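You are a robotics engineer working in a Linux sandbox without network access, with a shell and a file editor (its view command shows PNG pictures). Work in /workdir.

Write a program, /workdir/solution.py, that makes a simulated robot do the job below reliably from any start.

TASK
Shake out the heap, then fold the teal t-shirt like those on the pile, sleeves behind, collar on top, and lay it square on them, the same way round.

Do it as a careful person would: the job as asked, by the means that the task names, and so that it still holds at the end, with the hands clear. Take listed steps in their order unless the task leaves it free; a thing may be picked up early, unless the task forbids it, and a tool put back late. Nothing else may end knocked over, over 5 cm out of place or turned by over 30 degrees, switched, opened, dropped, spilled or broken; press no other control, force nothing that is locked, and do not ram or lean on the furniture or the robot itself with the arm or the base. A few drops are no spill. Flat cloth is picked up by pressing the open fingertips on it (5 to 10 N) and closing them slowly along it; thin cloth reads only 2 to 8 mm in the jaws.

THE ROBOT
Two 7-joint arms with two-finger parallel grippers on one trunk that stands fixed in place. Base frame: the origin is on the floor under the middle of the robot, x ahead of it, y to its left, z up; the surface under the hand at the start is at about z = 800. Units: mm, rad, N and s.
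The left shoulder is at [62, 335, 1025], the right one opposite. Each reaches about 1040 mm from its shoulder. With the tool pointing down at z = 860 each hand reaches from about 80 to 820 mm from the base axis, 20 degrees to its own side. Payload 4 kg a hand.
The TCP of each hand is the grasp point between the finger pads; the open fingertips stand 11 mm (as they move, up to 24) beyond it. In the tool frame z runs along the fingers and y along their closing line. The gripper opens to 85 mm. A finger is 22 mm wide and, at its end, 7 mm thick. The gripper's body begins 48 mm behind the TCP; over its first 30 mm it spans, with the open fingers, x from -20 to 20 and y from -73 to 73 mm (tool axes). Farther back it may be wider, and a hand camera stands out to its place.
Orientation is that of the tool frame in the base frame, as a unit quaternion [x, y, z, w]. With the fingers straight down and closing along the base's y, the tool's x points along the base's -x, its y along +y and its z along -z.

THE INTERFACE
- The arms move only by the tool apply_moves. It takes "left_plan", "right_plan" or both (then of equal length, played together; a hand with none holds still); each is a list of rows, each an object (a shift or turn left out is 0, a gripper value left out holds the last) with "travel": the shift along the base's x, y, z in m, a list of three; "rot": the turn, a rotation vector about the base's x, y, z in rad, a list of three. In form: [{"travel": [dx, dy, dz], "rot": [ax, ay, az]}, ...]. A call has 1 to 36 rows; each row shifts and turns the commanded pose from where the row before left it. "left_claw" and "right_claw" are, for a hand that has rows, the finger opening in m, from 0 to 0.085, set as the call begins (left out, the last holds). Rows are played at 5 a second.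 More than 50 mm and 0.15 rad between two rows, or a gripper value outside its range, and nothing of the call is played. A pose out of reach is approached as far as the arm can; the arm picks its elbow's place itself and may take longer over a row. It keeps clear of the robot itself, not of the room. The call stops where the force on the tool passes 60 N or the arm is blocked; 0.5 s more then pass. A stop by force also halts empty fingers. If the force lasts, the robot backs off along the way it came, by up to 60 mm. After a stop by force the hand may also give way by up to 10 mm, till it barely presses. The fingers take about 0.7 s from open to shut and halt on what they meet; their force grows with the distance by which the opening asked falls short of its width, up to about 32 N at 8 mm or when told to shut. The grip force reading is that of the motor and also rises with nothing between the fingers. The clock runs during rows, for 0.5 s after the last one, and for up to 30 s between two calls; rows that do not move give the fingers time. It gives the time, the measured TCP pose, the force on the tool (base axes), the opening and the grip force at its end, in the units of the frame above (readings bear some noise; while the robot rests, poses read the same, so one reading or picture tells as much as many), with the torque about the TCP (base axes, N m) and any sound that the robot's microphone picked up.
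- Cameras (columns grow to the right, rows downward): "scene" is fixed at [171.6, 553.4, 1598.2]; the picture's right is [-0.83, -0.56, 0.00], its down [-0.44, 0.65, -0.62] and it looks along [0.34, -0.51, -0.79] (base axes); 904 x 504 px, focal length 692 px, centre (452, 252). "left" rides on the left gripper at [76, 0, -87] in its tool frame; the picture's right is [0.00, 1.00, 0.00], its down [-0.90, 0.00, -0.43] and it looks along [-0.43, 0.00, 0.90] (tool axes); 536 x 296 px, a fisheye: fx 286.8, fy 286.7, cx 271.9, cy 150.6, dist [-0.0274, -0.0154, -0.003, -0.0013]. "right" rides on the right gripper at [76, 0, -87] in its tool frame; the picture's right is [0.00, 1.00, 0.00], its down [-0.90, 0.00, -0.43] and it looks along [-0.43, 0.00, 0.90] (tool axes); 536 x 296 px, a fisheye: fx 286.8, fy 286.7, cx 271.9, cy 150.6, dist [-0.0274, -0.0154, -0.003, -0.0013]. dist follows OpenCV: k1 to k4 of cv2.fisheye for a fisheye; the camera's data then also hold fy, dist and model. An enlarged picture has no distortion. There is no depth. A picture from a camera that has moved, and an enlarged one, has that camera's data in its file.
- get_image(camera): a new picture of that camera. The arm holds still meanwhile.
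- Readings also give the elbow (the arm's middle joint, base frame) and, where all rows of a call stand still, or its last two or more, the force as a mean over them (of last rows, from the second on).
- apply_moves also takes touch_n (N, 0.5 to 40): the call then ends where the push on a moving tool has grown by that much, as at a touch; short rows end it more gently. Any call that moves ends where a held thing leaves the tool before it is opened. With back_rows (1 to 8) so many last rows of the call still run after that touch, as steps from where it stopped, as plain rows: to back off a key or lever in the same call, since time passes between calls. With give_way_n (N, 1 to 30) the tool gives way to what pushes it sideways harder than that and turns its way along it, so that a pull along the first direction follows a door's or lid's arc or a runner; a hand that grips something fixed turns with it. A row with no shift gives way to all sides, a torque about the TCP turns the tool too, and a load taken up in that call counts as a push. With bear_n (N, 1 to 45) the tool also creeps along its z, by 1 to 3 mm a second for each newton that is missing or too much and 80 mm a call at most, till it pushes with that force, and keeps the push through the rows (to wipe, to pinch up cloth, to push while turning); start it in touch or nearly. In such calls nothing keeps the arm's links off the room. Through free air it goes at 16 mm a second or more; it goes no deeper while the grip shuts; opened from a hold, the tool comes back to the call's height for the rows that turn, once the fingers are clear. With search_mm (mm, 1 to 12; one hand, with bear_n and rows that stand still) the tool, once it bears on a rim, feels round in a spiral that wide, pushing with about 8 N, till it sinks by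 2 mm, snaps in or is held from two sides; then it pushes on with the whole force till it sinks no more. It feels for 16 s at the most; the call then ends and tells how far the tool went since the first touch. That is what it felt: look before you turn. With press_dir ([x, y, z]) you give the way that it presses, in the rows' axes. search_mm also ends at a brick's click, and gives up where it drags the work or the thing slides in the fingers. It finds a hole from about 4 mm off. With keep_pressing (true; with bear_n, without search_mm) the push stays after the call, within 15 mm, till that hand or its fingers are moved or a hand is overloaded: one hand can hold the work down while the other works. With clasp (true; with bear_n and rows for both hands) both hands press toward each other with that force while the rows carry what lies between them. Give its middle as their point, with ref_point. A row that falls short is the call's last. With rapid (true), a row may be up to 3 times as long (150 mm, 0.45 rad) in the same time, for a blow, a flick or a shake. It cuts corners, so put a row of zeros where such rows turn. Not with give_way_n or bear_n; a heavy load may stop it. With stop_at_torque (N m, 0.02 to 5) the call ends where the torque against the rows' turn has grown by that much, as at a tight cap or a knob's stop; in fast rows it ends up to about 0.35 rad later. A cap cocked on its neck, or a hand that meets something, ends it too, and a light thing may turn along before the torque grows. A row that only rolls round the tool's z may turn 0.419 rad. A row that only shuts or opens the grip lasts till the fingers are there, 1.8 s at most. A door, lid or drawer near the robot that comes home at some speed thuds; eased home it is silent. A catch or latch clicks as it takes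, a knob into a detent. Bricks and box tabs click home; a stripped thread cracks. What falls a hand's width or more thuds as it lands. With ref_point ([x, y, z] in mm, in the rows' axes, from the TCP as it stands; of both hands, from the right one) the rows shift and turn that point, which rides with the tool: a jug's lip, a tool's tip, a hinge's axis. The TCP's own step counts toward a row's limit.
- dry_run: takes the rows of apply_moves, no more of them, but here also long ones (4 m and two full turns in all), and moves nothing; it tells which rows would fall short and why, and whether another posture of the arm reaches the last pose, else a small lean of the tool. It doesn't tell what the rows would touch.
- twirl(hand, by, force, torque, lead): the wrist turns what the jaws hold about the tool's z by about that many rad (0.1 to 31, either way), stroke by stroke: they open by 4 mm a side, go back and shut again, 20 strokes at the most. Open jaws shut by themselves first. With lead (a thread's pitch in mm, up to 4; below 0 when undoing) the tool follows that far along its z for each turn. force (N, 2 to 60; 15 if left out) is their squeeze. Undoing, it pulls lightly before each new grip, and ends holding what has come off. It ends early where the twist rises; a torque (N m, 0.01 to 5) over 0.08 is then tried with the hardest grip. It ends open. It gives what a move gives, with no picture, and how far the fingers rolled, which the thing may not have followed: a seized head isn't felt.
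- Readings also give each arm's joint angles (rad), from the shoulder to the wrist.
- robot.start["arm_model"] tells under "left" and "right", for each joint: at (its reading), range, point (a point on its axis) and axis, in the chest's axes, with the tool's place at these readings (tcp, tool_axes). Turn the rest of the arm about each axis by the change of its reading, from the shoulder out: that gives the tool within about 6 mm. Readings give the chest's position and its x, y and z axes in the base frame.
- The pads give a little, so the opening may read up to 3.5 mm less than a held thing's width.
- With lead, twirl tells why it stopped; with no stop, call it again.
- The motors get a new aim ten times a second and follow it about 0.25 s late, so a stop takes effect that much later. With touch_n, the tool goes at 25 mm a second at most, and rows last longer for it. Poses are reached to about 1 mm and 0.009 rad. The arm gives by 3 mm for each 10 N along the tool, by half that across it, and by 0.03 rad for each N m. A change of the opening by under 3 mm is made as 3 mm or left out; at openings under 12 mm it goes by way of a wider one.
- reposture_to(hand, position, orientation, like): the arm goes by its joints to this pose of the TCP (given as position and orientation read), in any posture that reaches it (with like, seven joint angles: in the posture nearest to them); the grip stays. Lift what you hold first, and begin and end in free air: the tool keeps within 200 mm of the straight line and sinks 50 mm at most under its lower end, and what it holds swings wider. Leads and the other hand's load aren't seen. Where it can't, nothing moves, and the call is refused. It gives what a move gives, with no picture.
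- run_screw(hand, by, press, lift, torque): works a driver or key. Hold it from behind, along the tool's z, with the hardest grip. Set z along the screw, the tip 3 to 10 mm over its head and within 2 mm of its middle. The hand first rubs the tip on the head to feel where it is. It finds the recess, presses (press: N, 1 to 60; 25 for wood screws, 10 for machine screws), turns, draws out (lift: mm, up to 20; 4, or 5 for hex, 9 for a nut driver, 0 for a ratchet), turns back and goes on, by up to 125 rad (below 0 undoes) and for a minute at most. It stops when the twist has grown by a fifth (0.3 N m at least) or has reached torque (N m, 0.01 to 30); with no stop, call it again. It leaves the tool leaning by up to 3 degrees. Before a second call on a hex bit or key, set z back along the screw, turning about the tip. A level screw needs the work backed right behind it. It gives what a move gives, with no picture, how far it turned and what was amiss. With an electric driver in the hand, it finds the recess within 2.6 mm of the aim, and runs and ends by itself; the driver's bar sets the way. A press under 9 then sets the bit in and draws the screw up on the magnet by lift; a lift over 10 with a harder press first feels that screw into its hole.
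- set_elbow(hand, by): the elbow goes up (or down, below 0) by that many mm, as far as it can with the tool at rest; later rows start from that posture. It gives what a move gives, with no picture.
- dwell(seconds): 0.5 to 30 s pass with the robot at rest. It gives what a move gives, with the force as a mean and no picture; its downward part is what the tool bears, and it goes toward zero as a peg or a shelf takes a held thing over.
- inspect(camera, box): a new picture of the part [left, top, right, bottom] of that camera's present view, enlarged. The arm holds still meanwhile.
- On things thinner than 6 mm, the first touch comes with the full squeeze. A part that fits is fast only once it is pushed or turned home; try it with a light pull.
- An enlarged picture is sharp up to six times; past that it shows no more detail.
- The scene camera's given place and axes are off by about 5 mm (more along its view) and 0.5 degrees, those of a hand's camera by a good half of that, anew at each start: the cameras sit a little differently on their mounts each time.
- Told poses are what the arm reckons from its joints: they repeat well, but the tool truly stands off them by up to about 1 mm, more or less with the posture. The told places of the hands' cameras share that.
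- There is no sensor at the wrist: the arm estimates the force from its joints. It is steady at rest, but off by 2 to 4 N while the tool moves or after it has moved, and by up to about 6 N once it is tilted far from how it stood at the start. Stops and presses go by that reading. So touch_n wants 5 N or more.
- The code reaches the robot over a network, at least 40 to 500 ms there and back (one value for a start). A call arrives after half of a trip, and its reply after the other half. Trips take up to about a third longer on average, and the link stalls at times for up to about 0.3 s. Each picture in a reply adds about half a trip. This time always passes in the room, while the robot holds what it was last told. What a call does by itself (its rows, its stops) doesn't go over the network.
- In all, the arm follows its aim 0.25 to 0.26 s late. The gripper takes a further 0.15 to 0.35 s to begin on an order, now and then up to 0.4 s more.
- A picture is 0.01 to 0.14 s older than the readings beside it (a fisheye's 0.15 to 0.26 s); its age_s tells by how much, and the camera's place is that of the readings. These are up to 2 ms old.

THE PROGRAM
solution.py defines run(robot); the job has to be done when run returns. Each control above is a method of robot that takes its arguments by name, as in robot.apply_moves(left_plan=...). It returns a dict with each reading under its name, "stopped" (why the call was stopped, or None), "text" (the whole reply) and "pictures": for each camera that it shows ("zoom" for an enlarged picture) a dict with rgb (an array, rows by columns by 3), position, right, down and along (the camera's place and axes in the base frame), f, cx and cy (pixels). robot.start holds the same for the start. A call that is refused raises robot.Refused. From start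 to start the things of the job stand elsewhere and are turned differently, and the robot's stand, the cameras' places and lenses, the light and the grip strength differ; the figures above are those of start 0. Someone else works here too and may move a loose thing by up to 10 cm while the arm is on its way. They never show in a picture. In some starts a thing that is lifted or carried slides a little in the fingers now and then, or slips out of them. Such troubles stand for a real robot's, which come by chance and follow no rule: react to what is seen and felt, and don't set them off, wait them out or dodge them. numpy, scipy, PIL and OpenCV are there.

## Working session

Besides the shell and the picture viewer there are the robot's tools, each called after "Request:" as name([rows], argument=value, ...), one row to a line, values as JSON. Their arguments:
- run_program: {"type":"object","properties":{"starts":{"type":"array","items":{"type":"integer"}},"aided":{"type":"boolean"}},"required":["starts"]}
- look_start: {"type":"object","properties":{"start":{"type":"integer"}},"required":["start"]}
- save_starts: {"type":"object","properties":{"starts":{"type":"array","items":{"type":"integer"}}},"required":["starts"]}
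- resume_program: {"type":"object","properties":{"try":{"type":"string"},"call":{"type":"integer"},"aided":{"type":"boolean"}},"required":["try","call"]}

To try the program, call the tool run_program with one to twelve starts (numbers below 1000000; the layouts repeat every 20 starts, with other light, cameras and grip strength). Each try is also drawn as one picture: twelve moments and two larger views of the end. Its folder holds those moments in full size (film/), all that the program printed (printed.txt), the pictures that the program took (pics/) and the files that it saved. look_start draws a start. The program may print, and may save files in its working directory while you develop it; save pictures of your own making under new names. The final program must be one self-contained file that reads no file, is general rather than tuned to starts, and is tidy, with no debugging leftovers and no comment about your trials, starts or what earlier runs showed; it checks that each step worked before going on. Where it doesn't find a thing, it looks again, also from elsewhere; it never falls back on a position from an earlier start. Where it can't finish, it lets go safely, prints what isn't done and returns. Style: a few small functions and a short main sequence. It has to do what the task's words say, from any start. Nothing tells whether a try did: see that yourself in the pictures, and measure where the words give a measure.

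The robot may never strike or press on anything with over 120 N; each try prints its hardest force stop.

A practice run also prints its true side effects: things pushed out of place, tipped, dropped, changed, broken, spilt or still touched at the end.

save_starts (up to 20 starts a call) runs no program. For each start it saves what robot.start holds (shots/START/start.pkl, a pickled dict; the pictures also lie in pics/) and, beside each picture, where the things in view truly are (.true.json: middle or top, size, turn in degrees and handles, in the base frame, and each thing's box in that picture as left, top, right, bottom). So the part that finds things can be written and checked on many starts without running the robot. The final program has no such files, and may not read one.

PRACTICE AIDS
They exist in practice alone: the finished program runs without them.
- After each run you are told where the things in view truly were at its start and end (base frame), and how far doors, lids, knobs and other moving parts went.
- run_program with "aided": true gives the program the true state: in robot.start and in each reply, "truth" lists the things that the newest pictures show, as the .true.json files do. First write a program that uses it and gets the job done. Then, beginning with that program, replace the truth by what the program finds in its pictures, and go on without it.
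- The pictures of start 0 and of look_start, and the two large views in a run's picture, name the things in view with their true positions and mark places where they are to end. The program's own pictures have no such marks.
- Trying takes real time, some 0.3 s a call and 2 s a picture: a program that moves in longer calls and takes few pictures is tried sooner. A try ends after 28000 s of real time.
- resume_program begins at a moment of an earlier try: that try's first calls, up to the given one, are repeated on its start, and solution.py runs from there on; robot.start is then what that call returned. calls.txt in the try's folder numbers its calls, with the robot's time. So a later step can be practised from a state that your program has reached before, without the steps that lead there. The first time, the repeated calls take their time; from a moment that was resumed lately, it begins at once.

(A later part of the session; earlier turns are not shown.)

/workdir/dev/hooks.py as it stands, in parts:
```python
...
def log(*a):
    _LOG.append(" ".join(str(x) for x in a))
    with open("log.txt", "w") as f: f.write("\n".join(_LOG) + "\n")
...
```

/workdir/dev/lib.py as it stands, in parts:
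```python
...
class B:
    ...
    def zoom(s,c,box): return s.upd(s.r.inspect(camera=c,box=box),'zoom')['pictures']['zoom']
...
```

View /workdir/pics/v1.png

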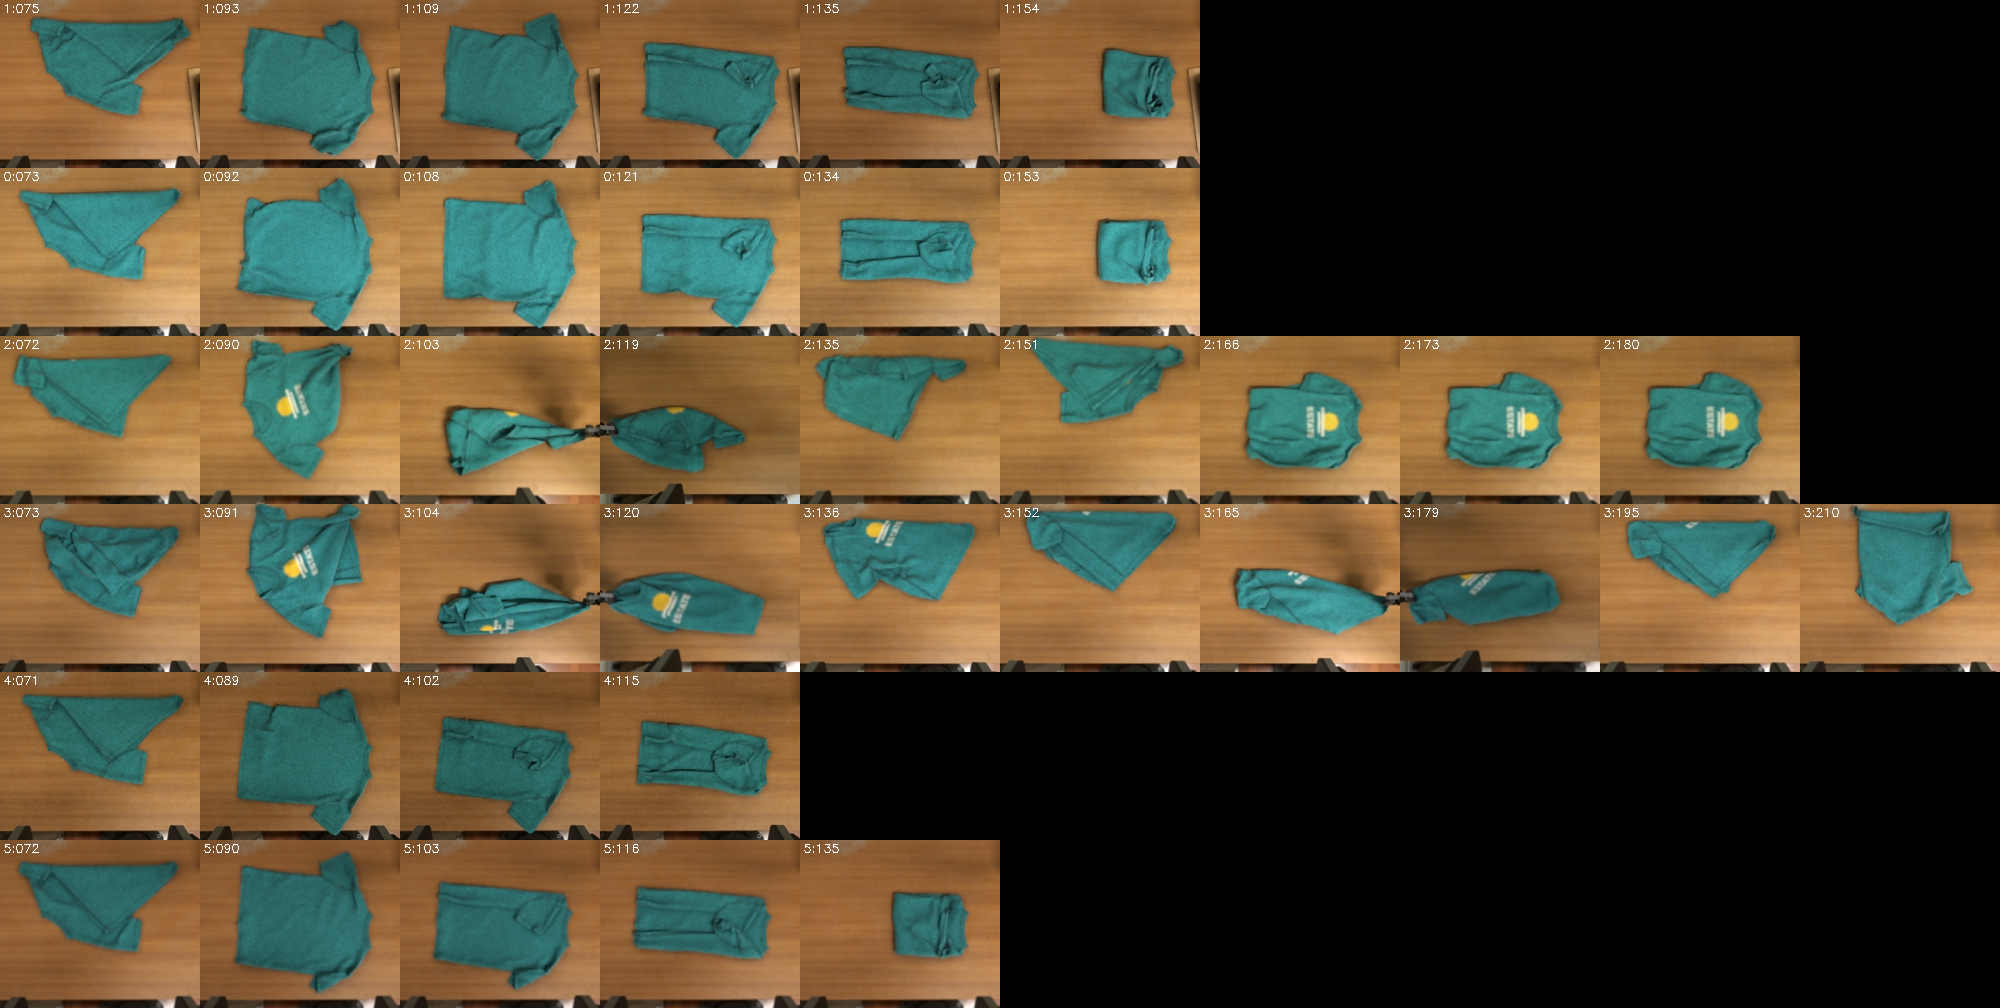

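View /workdir/pics/v2.png

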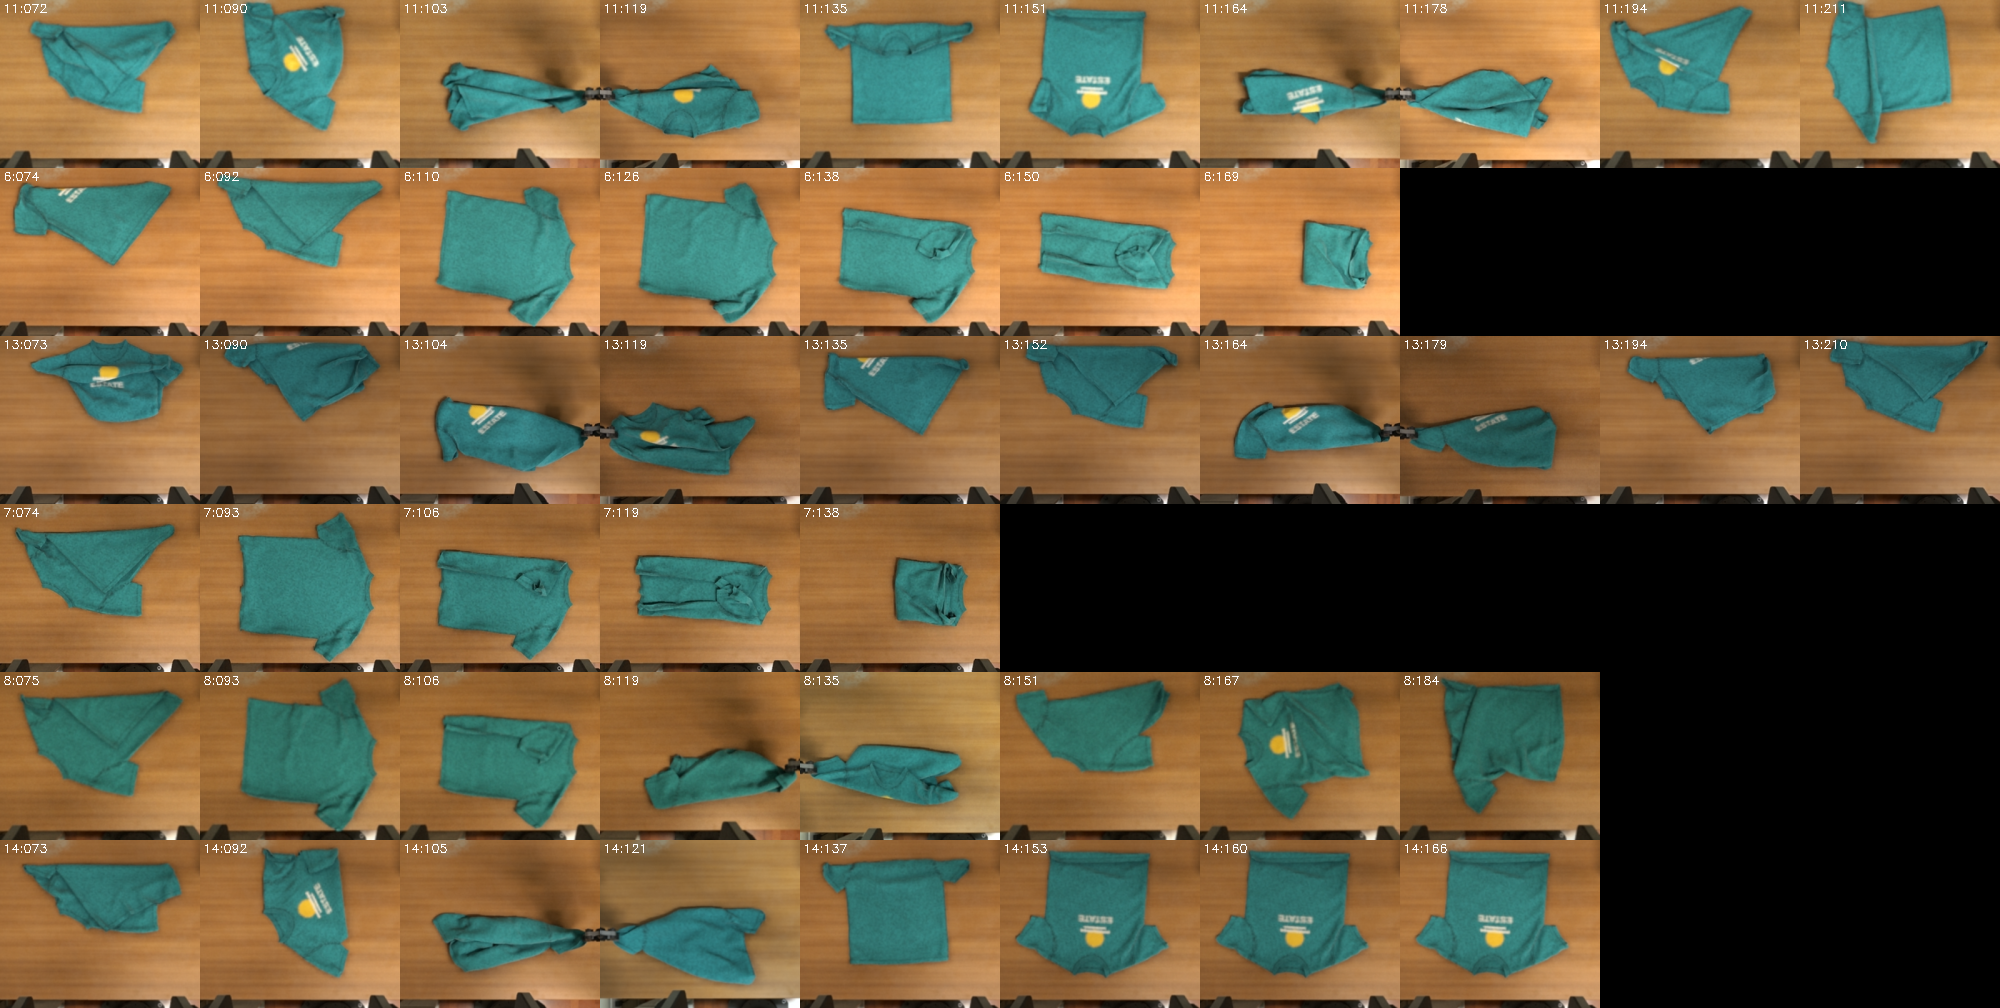

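```bash
cd /workdir && python3 - <<'E'
import cv2,glob,numpy as np,json
rows=[]
for s in (1,0,5,6):
    fs=sorted(glob.glob(f'runs/011_start{s}/pics/*.png'))
    z=[f for f in fs if 'zoom' in f]; sc=[f for f in fs if 'scene' in f and '000' not in f]
    print(s,open(f'runs/011_start{s}/log.txt').readline()[-40:].strip(),z[-2:],sc)
    T=[cv2.resize(cv2.imread(z[-2])[130:400,190:460],(390,390))]
    T+=[cv2.resize(cv2.imread(f)[40:420,380:760],(390,390)) for f in sc[1:4]]
    T+=[cv2.resize(cv2.imread(z[-1]),(390,390))]
    rows.append(np.hstack(T))
cv2.imwrite('pics/v.png',np.vstack(rows))
E
for s in 1 0 5 6; do grep -A40 '^BUNDLE' runs/011_start$s/log.txt | grep -v '^      q' | cut -c1-300 | grep -v get_ima; done
```

```text
1 teps': 1, 'follow': 0}], 'release': 50} ['runs/011_start1/pics/155_zoom.png', 'runs/011_start1/pics/177_zoom.png'] ['runs/011_start1/pics/165_scene.png', 'runs/011_start1/pics/167_scene.png', 'runs/011_start1/pics/170_scene.png', 'runs/011_start1/pics/178_scene.png']
0 teps': 3, 'follow': 0}], 'release': 50} ['runs/011_start0/pics/154_zoom.png', 'runs/011_start0/pics/177_zoom.png'] ['runs/011_start0/pics/164_scene.png', 'runs/011_start0/pics/166_scene.png', 'runs/011_start0/pics/169_scene.png', 'runs/011_start0/pics/178_scene.png']
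5 teps': 1, 'follow': 0}], 'release': 30} ['runs/011_start5/pics/136_zoom.png', 'runs/011_start5/pics/162_zoom.png'] ['runs/011_start5/pics/149_scene.png', 'runs/011_start5/pics/151_scene.png', 'runs/011_start5/pics/154_scene.png', 'runs/011_start5/pics/163_scene.png']
6 teps': 3, 'follow': 0}], 'release': 30} ['runs/011_start6/pics/170_zoom.png', 'runs/011_start6/pics/193_zoom.png'] ['runs/011_start6/pics/180_scene.png', 'runs/011_start6/pics/182_scene.png', 'runs/011_start6/pics/185_scene.png', 'runs/011_start6/pics/194_scene.png']
BUNDLE 231 153 56
#130 t=309.3 w=2631 apply_m carry_pair<lay_on_pile L[408, 151, 1101, 23, -12, -5] f[1, 1, 0] o2.4 R[561, 147, 1102, 16, 15, -5] f[-1, 0, 0] o5.3  
   TRUTH {'own_corners': [[420.0, 151.0, 1111.0], [515.0, 139.0, 1102.0], [499.0, 163.0, 1052.0], [509.0, 174.0, 1056.0]], 'neck': [492.0, 130.0, 1104.0], 'lies_open': 0.1, 'top_z': 1122.0, 'corners': [[390.0, 140.0, 1102.0], [597.0, 146.0, 976.0], [613.0, 180.0, 949.0], [402.0, 190.0, 984.0]]}
#132 t=315.2 w=2710 apply_m carry_pair<lay_on_pile L[318, -102, 1083, 2, -3, -86] f[0, 1, 0] o2.4 R[338, -254, 1082, 0, 0, -86] f[0, 0, -1] o5.3  
   TRUTH {'own_corners': [[319.0, -116.0, 1088.0], [321.0, -213.0, 1089.0], [353.0, -172.0, 1009.0], [346.0, -149.0, 966.0]], 'neck': [307.0, -244.0, 1039.0], 'lies_open': 0.14, 'top_z': 1102.0, 'corners': [[262.0, -158.0, 959.0], [285.0, -256.0, 990.0], [396.0, -294.0, 931.0], [333.0, -87.0, 1049.0
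#134 t=320.0 w=2790 apply_m carry_pair<lay_on_pile L[502, -80, 871, 3, -3, -86] f[0, 1, 0] o2.4 R[520, -232, 871, 0, 0, -86] f[0, 1, 2] o5.3  
#135 t=322.0 w=2821 apply_m lay_on_pile<fold_and_stack L[502, -80, 862, 3, -3, -86] f[0, 0, 1] o2.4 R[519, -232, 867, 0, 0, -86] f[0, 1, 2] o5.3  
   TRUTH {'own_corners': [[502.0, -94.0, 868.0], [505.0, -191.0, 879.0], [450.0, -159.0, 852.0], [404.0, -129.0, 870.0]], 'neck': [473.0, -223.0, 881.0], 'lies_open': 0.25, 'top_z': 925.0, 'corners': [[315.0, -156.0, 868.0], [382.0, -294.0, 854.0], [529.0, -247.0, 858.0], [509.0, -65.0, 857.0]]}
#137 t=323.5 w=2845 apply_m lay_on_pile<fold_and_stack L[502, -80, 870, 3, -3, -86] f[-1, 2, 0] o2.4 R[519, -232, 875, 0, 0, -86] f[-1, 0, 0] o5.3  
#138 t=325.4 w=2866 apply_m lay_on_pile<fold_and_stack L[502, -80, 870, 3, -3, -86] f[-1, 2, 0] o49.7 R[520, -232, 875, 0, 0, -86] f[-1, 0, 0] o49.9  
#139 t=326.4 w=2875 apply_m let_go<lay_on_pile L[502, -80, 870, 3, -3, -86] f[-1, 2, 0] o49.7 R[520, -232, 875, 0, 0, -86] f[0, 0, 0] o49.9  
#140 t=327.6 w=2886 apply_m let_go<lay_on_pile L[502, -80, 940, 1, -1, -86] f[-1, 1, 0] o49.7 R[520, -232, 946, 0, 0, -86] f[1, 0, -1] o49.9  
#141 t=330.0 w=2892 apply_m reach<fold_and_stack L[391, 230, 1310, 25, 0, 0] f[1, 2, -1] o85.2 R[430, -163, 1180, 25, 0, 0] f[1, -2, -2] o84.7  
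#143 t=331.3 w=2895 inspect picture<fold_and_stack L[390, 229, 1310, 25, 0, 0] f[1, 1, 0] o85.2 R[430, -163, 1180, 25, 0, 0] f[1, -2, -1] o84.7  
   TRUTH {'own_corners': [[509.0, -92.0, 867.0], [538.0, -176.0, 869.0], [451.0, -159.0, 852.0], [404.0, -129.0, 871.0]], 'neck': [467.0, -218.0, 882.0], 'lies_open': 0.28, 'top_z': 923.0, 'corners': [[307.0, -164.0, 864.0], [380.0, -294.0, 851.0], [565.0, -231.0, 862.0], [507.0, -52.0, 856.0]]}
   TRUTH {'own_corners': [[509.0, -92.0, 867.0], [538.0, -176.0, 869.0], [451.0, -159.0, 852.0], [404.0, -129.0, 871.0]], 'neck': [467.0, -218.0, 882.0], 'lies_open': 0.28, 'top_z': 923.0, 'corners': [[307.0, -164.0, 864.0], [380.0, -294.0, 851.0], [565.0, -231.0, 862.0], [507.0, -52.0, 856.0]]}
BUNDLE 233 158 64
#130 t=295.7 w=2610 apply_m carry_pair<lay_on_pile L[415, 163, 1099, 23, -11, 1] f[-2, 1, 0] o6.5 R[573, 172, 1099, 18, 18, 1] f[1, 0, 0] o4.7  
   TRUTH {'own_corners': [[424.0, 168.0, 1113.0], [522.0, 162.0, 1098.0], [472.0, 176.0, 1043.0], [519.0, 190.0, 1038.0]], 'neck': [470.0, 145.0, 1101.0], 'lies_open': 0.09, 'top_z': 1115.0, 'corners': [[390.0, 158.0, 1089.0], [585.0, 155.0, 978.0], [587.0, 197.0, 967.0], [401.0, 216.0, 944.0]]}
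#132 t=301.5 w=2679 apply_m carry_pair<lay_on_pile L[312, -177, 1076, 0, 0, -92] f[-2, -1, -1] o5.9 R[310, -334, 1075, 0, 0, -93] f[2, 1, 1] o4.3  
   TRUTH {'own_corners': [[313.0, -192.0, 1085.0], [306.0, -280.0, 1084.0], [324.0, -229.0, 1026.0], [327.0, -273.0, 1003.0]], 'neck': [292.0, -229.0, 1079.0], 'lies_open': 0.08, 'top_z': 1097.0, 'corners': [[298.0, -346.0, 1084.0], [330.0, -337.0, 949.0], [356.0, -151.0, 930.0], [307.0, -147.0, 992
#134 t=305.5 w=2745 apply_m carry_pair<lay_on_pile L[491, -178, 873, 0, 0, -93] f[-1, -3, 2] o5.9 R[489, -336, 872, 0, 0, -92] f[-1, 2, 0] o4.3  
#135 t=307.4 w=2783 apply_m lay_on_pile<fold_and_stack L[491, -178, 869, 0, 0, -93] f[-2, -3, 3] o5.9 R[489, -336, 862, 0, 0, -93] f[2, 2, 2] o4.3  
   TRUTH {'own_corners': [[492.0, -193.0, 878.0], [489.0, -282.0, 875.0], [454.0, -228.0, 856.0], [425.0, -272.0, 853.0]], 'neck': [476.0, -232.0, 874.0], 'lies_open': 0.25, 'top_z': 896.0, 'corners': [[321.0, -327.0, 868.0], [488.0, -353.0, 862.0], [500.0, -147.0, 859.0], [345.0, -150.0, 854.0]]}
#137 t=308.8 w=2805 apply_m lay_on_pile<fold_and_stack L[491, -178, 876, 0, 0, -93] f[-2, -2, 1] o5.9 R[489, -336, 869, 0, 0, -92] f[2, 4, 1] o4.3  
#138 t=310.5 w=2828 apply_m lay_on_pile<fold_and_stack L[491, -178, 876, 0, 0, -93] f[-2, -1, 0] o50.5 R[489, -336, 869, 0, 0, -92] f[3, 3, 0] o49.9  
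#139 t=312.2 w=2845 apply_m lay_on_pile<fold_and_stack L[541, -177, 876, 0, 0, -93] f[-2, 0, -1] o50.5 R[539, -336, 869, 0, 0, -92] f[1, 1, 0] o49.9  
#140 t=313.2 w=2853 apply_m let_go<lay_on_pile L[541, -177, 876, 0, 0, -93] f[-2, 0, -1] o50.5 R[539, -336, 869, 0, 0, -92] f[1, 1, 0] o49.9  
#141 t=314.5 w=2867 apply_m let_go<lay_on_pile L[542, -178, 946, 7, -7, -93] f[-1, 0, 0] o50.5 R[539, -337, 940, 0, 0, -93] f[1, 0, 0] o49.9  
#142 t=317.5 w=2871 apply_m reach<fold_and_stack L[390, 229, 1309, 25, 0, 0] f[-1, -1, 1] o85.2 R[416, -255, 1179, 25, 0, 0] f[1, 1, 0] o84.9  
#144 t=318.7 w=2874 inspect picture<fold_and_stack L[390, 229, 1309, 25, 0, 0] f[-1, -1, 1] o85.2 R[416, -255, 1179, 25, 0, 0] f[1, 1, 0] o84.9  
   TRUTH {'own_corners': [[528.0, -193.0, 866.0], [518.0, -284.0, 862.0], [458.0, -230.0, 857.0], [425.0, -272.0, 853.0]], 'neck': [527.0, -251.0, 854.0], 'lies_open': 0.28, 'top_z': 887.0, 'corners': [[320.0, -327.0, 864.0], [522.0, -347.0, 853.0], [542.0, -163.0, 860.0], [348.0, -150.0, 856.0]]}
   TRUTH {'own_corners': [[528.0, -193.0, 866.0], [518.0, -284.0, 862.0], [458.0, -230.0, 857.0], [425.0, -272.0, 853.0]], 'neck': [527.0, -251.0, 854.0], 'lies_open': 0.28, 'top_z': 887.0, 'corners': [[320.0, -327.0, 864.0], [522.0, -347.0, 853.0], [542.0, -163.0, 860.0], [348.0, -150.0, 856.0]]}
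BUNDLE 240 157 67
#119 t=243.8 w=2232 apply_m carry_pair<lay_on_pile L[409, 198, 1097, 24, -10, -3] f[3, 1, -1] o4.4 R[566, 202, 1097, 19, 20, -3] f[-3, 0, 0] o7.8  
   TRUTH {'own_corners': [[408.0, 200.0, 1090.0], [519.0, 212.0, 1109.0], [457.0, 207.0, 1063.0], [486.0, 210.0, 1017.0]], 'neck': [479.0, 184.0, 1102.0], 'lies_open': 0.09, 'top_z': 1118.0, 'corners': [[384.0, 192.0, 1094.0], [595.0, 176.0, 945.0], [600.0, 199.0, 939.0], [402.0, 240.0, 1071.0]]}
#121 t=249.0 w=2302 apply_m carry_pair<lay_on_pile L[314, -141, 1081, 0, 0, -95] f[1, -2, -2] o4.4 R[313, -296, 1081, 0, 0, -95] f[-2, 0, 0] o7.8  
   TRUTH {'own_corners': [[317.0, -138.0, 1075.0], [331.0, -250.0, 1096.0], [321.0, -184.0, 1044.0], [318.0, -205.0, 986.0]], 'neck': [296.0, -206.0, 1085.0], 'lies_open': 0.1, 'top_z': 1103.0, 'corners': [[274.0, -310.0, 924.0], [326.0, -307.0, 1035.0], [359.0, -133.0, 913.0], [308.0, -116.0, 1087.
#123 t=252.6 w=2368 apply_m carry_pair<lay_on_pile L[497, -141, 876, 0, 0, -95] f[1, -2, 1] o4.4 R[496, -298, 874, 0, 0, -95] f[0, 1, 1] o7.8  
#124 t=254.4 w=2403 apply_m lay_on_pile<fold_and_stack L[497, -140, 872, 0, 0, -95] f[1, -3, 4] o4.4 R[497, -298, 870, 0, 0, -95] f[0, 2, 1] o7.8  
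   TRUTH {'own_corners': [[514.0, -134.0, 857.0], [516.0, -254.0, 882.0], [481.0, -185.0, 857.0], [431.0, -208.0, 873.0]], 'neck': [481.0, -207.0, 877.0], 'lies_open': 0.24, 'top_z': 894.0, 'corners': [[338.0, -128.0, 849.0], [348.0, -317.0, 872.0], [497.0, -318.0, 870.0], [514.0, -123.0, 854.0]]}
#126 t=255.3 w=2421 apply_m lay_on_pile<fold_and_stack L[497, -140, 879, 0, 0, -95] f[-1, -3, 0] o4.4 R[496, -298, 878, 0, 0, -95] f[0, 3, 0] o7.8  
#127 t=256.7 w=2441 apply_m lay_on_pile<fold_and_stack L[497, -140, 879, 0, 0, -95] f[0, 1, -1] o30.3 R[497, -299, 878, 0, 0, -95] f[-1, 0, 0] o29.6  
#128 t=257.9 w=2455 apply_m lay_on_pile<fold_and_stack L[527, -140, 879, 0, 0, -95] f[-1, 0, -1] o30.3 R[527, -299, 878, 0, -1, -95] f[-1, 0, 0] o29.6  
#129 t=258.7 w=2463 apply_m let_go<lay_on_pile L[527, -140, 880, 0, 0, -95] f[0, 1, 2] o30.3 R[526, -299, 878, 0, 0, -95] f[-1, -1, 0] o29.6  
#130 t=260.4 w=2480 apply_m let_go<lay_on_pile L[528, -140, 948, 3, -3, -95] f[-1, 1, -1] o30.3 R[526, -299, 946, 0, 0, -95] f[0, -2, -1] o29.6  
#131 t=262.7 w=2484 apply_m reach<fold_and_stack L[389, 231, 1310, 25, 0, 0] f[0, -1, -1] o85.1 R[421, -219, 1181, 25, 0, 0] f[-1, 0, 0] o84.7  
#133 t=263.8 w=2486 inspect picture<fold_and_stack L[390, 230, 1310, 25, 0, 0] f[0, 1, -1] o85.1 R[421, -219, 1180, 25, 0, 0] f[-1, 0, 0] o84.7  
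   TRUTH {'own_corners': [[512.0, -133.0, 858.0], [533.0, -247.0, 851.0], [482.0, -184.0, 865.0], [430.0, -208.0, 873.0]], 'neck': [556.0, -201.0, 849.0], 'lies_open': 0.29, 'top_z': 885.0, 'corners': [[338.0, -128.0, 849.0], [348.0, -319.0, 869.0], [545.0, -302.0, 875.0], [544.0, -119.0, 869.0]]}
   TRUTH {'own_corners': [[512.0, -133.0, 858.0], [533.0, -247.0, 851.0], [482.0, -184.0, 865.0], [430.0, -208.0, 873.0]], 'neck': [556.0, -201.0, 849.0], 'lies_open': 0.29, 'top_z': 885.0, 'corners': [[338.0, -128.0, 849.0], [348.0, -319.0, 869.0], [545.0, -302.0, 875.0], [544.0, -119.0, 869.0]]}
BUNDLE 222 156 63
#144 t=346.4 w=2912 apply_m carry_pair<lay_on_pile L[397, 168, 1102, 23, -11, -7] f[1, 2, 2] o4.8 R[553, 158, 1103, 15, 16, -7] f[0, 0, -1] o7.1  
   TRUTH {'own_corners': [[413.0, 155.0, 1099.0], [523.0, 140.0, 1099.0], [472.0, 176.0, 1016.0], [498.0, 183.0, 1031.0]], 'neck': [487.0, 132.0, 1096.0], 'lies_open': 0.11, 'top_z': 1136.0, 'corners': [[365.0, 178.0, 1087.0], [388.0, 143.0, 1034.0], [572.0, 155.0, 1077.0], [581.0, 220.0, 962.0]]}
#146 t=354.0 w=2994 apply_m carry_pair<lay_on_pile L[345, -222, 1067, 3, -7, -94] f[0, 0, 0] o4.8 R[343, -377, 1066, 0, 0, -94] f[-1, 0, 0] o7.1  
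   TRUTH {'own_corners': [[335.0, -233.0, 1056.0], [325.0, -346.0, 1073.0], [351.0, -288.0, 985.0], [362.0, -310.0, 979.0]], 'neck': [310.0, -311.0, 1065.0], 'lies_open': 0.11, 'top_z': 1104.0, 'corners': [[309.0, -214.0, 970.0], [341.0, -394.0, 1014.0], [390.0, -396.0, 917.0], [353.0, -190.0, 1049.
#148 t=358.7 w=3043 apply_m carry_pair<lay_on_pile L[512, -226, 872, 6, -8, -95] f[1, 1, 3] o4.8 R[510, -382, 872, 0, 0, -94] f[1, -1, 1] o7.1  
#149 t=360.8 w=3065 apply_m lay_on_pile<fold_and_stack L[512, -226, 870, 6, -8, -95] f[1, 2, 3] o4.8 R[510, -382, 869, 0, 0, -94] f[0, 0, 0] o7.1  
   TRUTH {'own_corners': [[503.0, -236.0, 859.0], [492.0, -351.0, 883.0], [451.0, -284.0, 857.0], [444.0, -311.0, 852.0]], 'neck': [484.0, -313.0, 885.0], 'lies_open': 0.23, 'top_z': 907.0, 'corners': [[359.0, -208.0, 858.0], [383.0, -406.0, 858.0], [516.0, -390.0, 856.0], [517.0, -192.0, 865.0]]}
#151 t=362.4 w=3085 apply_m lay_on_pile<fold_and_stack L[511, -226, 879, 6, -8, -95] f[0, -2, 0] o4.8 R[509, -382, 877, 0, 0, -94] f[0, -1, -1] o7.1  
#152 t=364.1 w=3100 apply_m lay_on_pile<fold_and_stack L[512, -225, 878, 6, -8, -95] f[1, -1, 0] o29.6 R[509, -382, 876, 0, 0, -94] f[0, -1, -1] o30.0  
#153 t=365.6 w=3113 apply_m lay_on_pile<fold_and_stack L[542, -226, 878, 6, -8, -95] f[-2, 0, 1] o29.6 R[539, -383, 877, 0, 0, -94] f[-1, -1, -1] o30.0  
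#154 t=366.7 w=3122 apply_m let_go<lay_on_pile L[542, -227, 878, 6, -8, -95] f[-1, 1, 1] o29.6 R[539, -383, 877, 0, 0, -94] f[-1, -1, -1] o30.0  
#155 t=368.7 w=3136 apply_m let_go<lay_on_pile L[542, -226, 948, 11, -12, -94] f[-1, 0, 2] o29.6 R[540, -383, 946, 0, 0, -94] f[0, 0, 0] o30.0  
#156 t=371.9 w=3139 apply_m reach<fold_and_stack L[391, 230, 1310, 25, 0, 0] f[0, 0, 4] o85.3 R[441, -302, 1180, 25, 0, 0] f[-1, -1, 0] o84.8  
#158 t=373.3 w=3143 inspect picture<fold_and_stack L[391, 230, 1310, 25, 0, 0] f[0, 0, 4] o85.3 R[441, -302, 1180, 25, 0, 0] f[-1, -1, 0] o84.8  
   TRUTH {'own_corners': [[542.0, -240.0, 871.0], [582.0, -333.0, 858.0], [452.0, -284.0, 857.0], [445.0, -311.0, 853.0]], 'neck': [495.0, -312.0, 883.0], 'lies_open': 0.3, 'top_z': 896.0, 'corners': [[360.0, -208.0, 857.0], [382.0, -406.0, 858.0], [586.0, -379.0, 846.0], [562.0, -195.0, 857.0]]}
   TRUTH {'own_corners': [[542.0, -240.0, 871.0], [582.0, -333.0, 858.0], [452.0, -284.0, 857.0], [445.0, -311.0, 853.0]], 'neck': [495.0, -312.0, 883.0], 'lies_open': 0.3, 'top_z': 896.0, 'corners': [[360.0, -208.0, 857.0], [382.0, -406.0, 858.0], [586.0, -379.0, 846.0], [562.0, -195.0, 857.0]]}
```

View /workdir/pics/v.png

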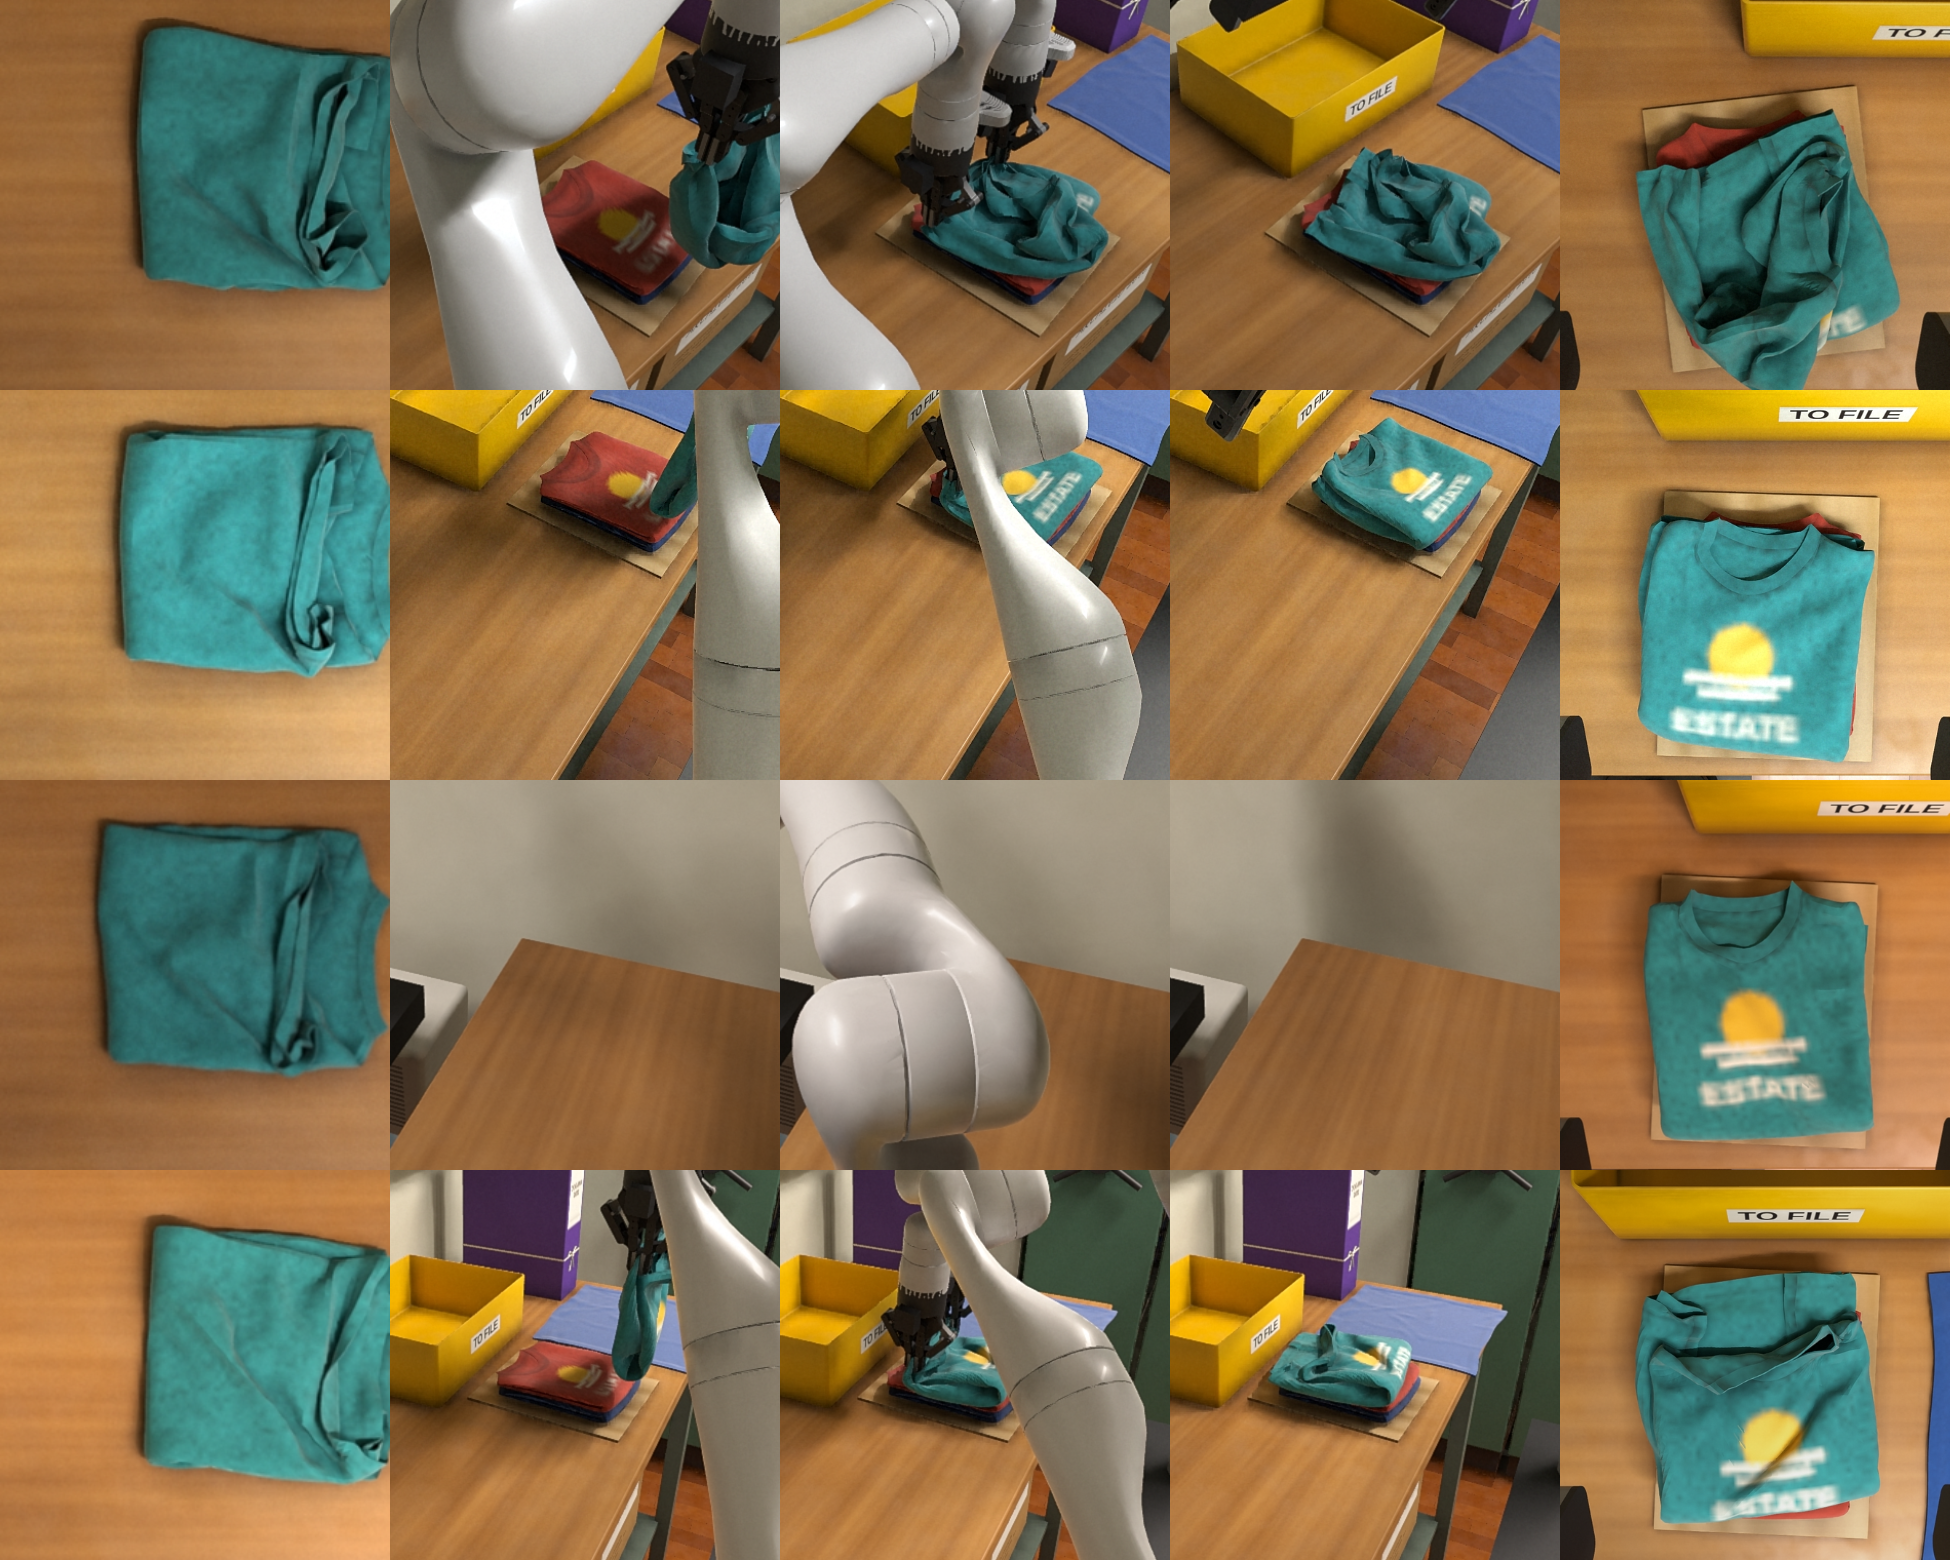

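```bash
cd /workdir && for s in 2 14 8; do echo == $s; grep -v TRUTH runs/011_start$s/log.txt | grep -m1 -B4 'TROUBLE.*\(short\|blocked\)' | cut -c1-330; done; echo == 7;  grep -A22 '^BUNDLE' runs/011_start7/log.txt | grep -v TRUTH | cut -c1-330; python3 - <<'E'
import cv2,glob,numpy as np
z=sorted(glob.glob('runs/011_start4/pics/*zoom.png'))[-2:]
sc=sorted(glob.glob('runs/011_start7/pics/*scene.png'))[-1:]
cv2.imwrite('pics/v.png',np.hstack([cv2.resize(cv2.imread(f),(675,500)) for f in z]+[cv2.resize(cv2.imread(f),(700,500)) for f in sc]))
E
```

```text
== 2
CREASED 0.838 [468. 209. 190.   8. 181.]
OP shake_out
#135 t=297.1 w=2700 apply_m reach<pinch L[390, 230, 1310, 25, 0, 0] f[0, 1, 0] o85.3 R[422, 132, 1010, 1, 0, 26] f[2, 0, 0] o40.5  
      q [0.1, -0.1, -0.3, 1.1, 0.1, 1.7, -0.4] [0.8, 0.7, -0.4, 0.9, 0.2, 1.6, -0.6]
TROUBLE the right hand fell short
== 14
FIT 130544 True 0.914 [462. 253. 176.]
OP shake_out
#122 t=278.3 w=2750 apply_m reach<pinch L[391, 231, 1310, 25, 0, 0] f[1, 2, -2] o85.2 R[457, 177, 1017, 4, 5, 27] f[1, -1, 0] o40.0  
      q [0.3, -0.1, -0.1, 1.1, 0.2, 1.7, -0.4] [0.8, 0.8, -0.4, 0.7, 0.3, 1.6, -0.6]
TROUBLE the right hand fell short
== 8
CREASED 0.818 [ 550.  326.  103. -150.  178.]
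OP corners [[750.0, 47.0], [462.0, 59.0]]
#148 t=384.9 w=3163 apply_m reach<pinch L[746, 57, 905, 20, 11, -138] f[-1, 0, -3] o40.4 R[455, 57, 904, -10, 19, -48] f[-2, 0, 1] o40.4 stopped in row 13 (left hand): the arm was blocked (arm near the other arm); the commanded pose is now the measured one stops so far: 1 | stopped in row 13 (left hand): the arm was blocked (arm
      q [0.4, 1.1, -0.6, 0.7, 0.9, 1.4, 1.6] [0.3, 0.7, -0.4, 1.4, -0.2, 1.0, -1.4]
TROUBLE stopped in row 13 (left hand): the arm was blocked (arm near the other arm); the commanded pose is now the measured one
== 7
BUNDLE 234 154 53
#117 t=279.8 w=2509 apply_m carry_pair<lay_on_pile L[395, 183, 1100, 24, -11, -8] f[2, -1, -3] o5.2 R[548, 163, 1100, 15, 16, 173] f[-2, 1, -1] o4.0  
      q [-0.1, -0.2, -0.4, 1.9, -0.2, 1.0, -0.1] [0.5, 0.7, -0.7, 0.7, 0.6, 1.4, 2.0]
#118 t=279.8 w=2514 get_ima debug_view<lay_on_pile L[395, 183, 1100, 24, -11, -8] f[2, -1, -3] o5.2 R[548, 163, 1100, 15, 16, 173] f[-2, 1, -1] o4.0  
#119 t=285.4 w=2577 apply_m carry_pair<lay_on_pile L[326, -134, 1098, 2, -6, -90] f[-4, 22, 12] o4.8 R[327, -300, 1083, -1, 3, 89] f[5, -22, -11] o3.6  
      q [0.8, 0.5, -0.5, 1.0, 0.2, 1.6, 0.4] [-0.2, -0.1, -0.3, 1.8, -0.1, 1.5, 1.6]
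#120 t=285.4 w=2583 get_ima debug_view<lay_on_pile L[326, -134, 1098, 2, -6, -90] f[-4, 22, 12] o4.8 R[327, -300, 1083, -1, 3, 89] f[5, -22, -11] o3.6  
#121 t=294.6 w=2669 apply_m carry_pair<lay_on_pile L[377, -132, 1028, -1, -2, -87] f[-4, 44, 9] o4.8 R[391, -301, 1003, 0, 5, 88] f[4, -45, -8] o3.6  
      q [0.5, 1.0, -1.5, 1.0, 1.0, 1.8, 0.0] [2.0, -0.7, 1.3, 1.9, 0.6, 1.4, 0.7]
TROUBLE the left hand fell short
#122 t=296.4 w=2691 apply_m let_go<put_down L[381, -125, 1023, -1, -1, -88] f[-5, 42, 14] o35.9 R[391, -302, 1000, 0, 2, 88] f[5, -43, -12] o3.6  
      q [0.5, 1.0, -1.5, 1.0, 1.0, 1.8, 0.0] [2.0, -0.7, 1.3, 1.9, 0.6, 1.4, 0.7]
#123 t=297.8 w=2708 apply_m let_go<put_down L[375, -138, 1043, 0, 0, -89] f[0, -1, -1] o35.9 R[390, -292, 1007, 1, 3, 89] f[-1, -1, 0] o3.6 stopped in row 2 (right hand): the force on the tool passed its limit at 60 N (the readings are from after the stop) (hand on the other arm); the commanded pose is now the measured one stops
      q [0.6, 0.9, -1.3, 0.9, 0.9, 1.8, 0.1] [2.1, -0.7, 1.3, 1.9, 0.6, 1.4, 0.7]
Traceback (most recent call last):
  File "solution.py", line 760, in main
    return fold_and_stack(arms)
  File "solution.py", line 750, in fold_and_stack
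    lay_on_pile(arms, *pick_bundle(arms, pose), pile)
    ~~~~~~~~~~~^^^^^^^^^^^^^^^^^^^^^^^^^^^^^^^^^^^^^^
  File "solution.py", line 718, in lay_on_pile
```

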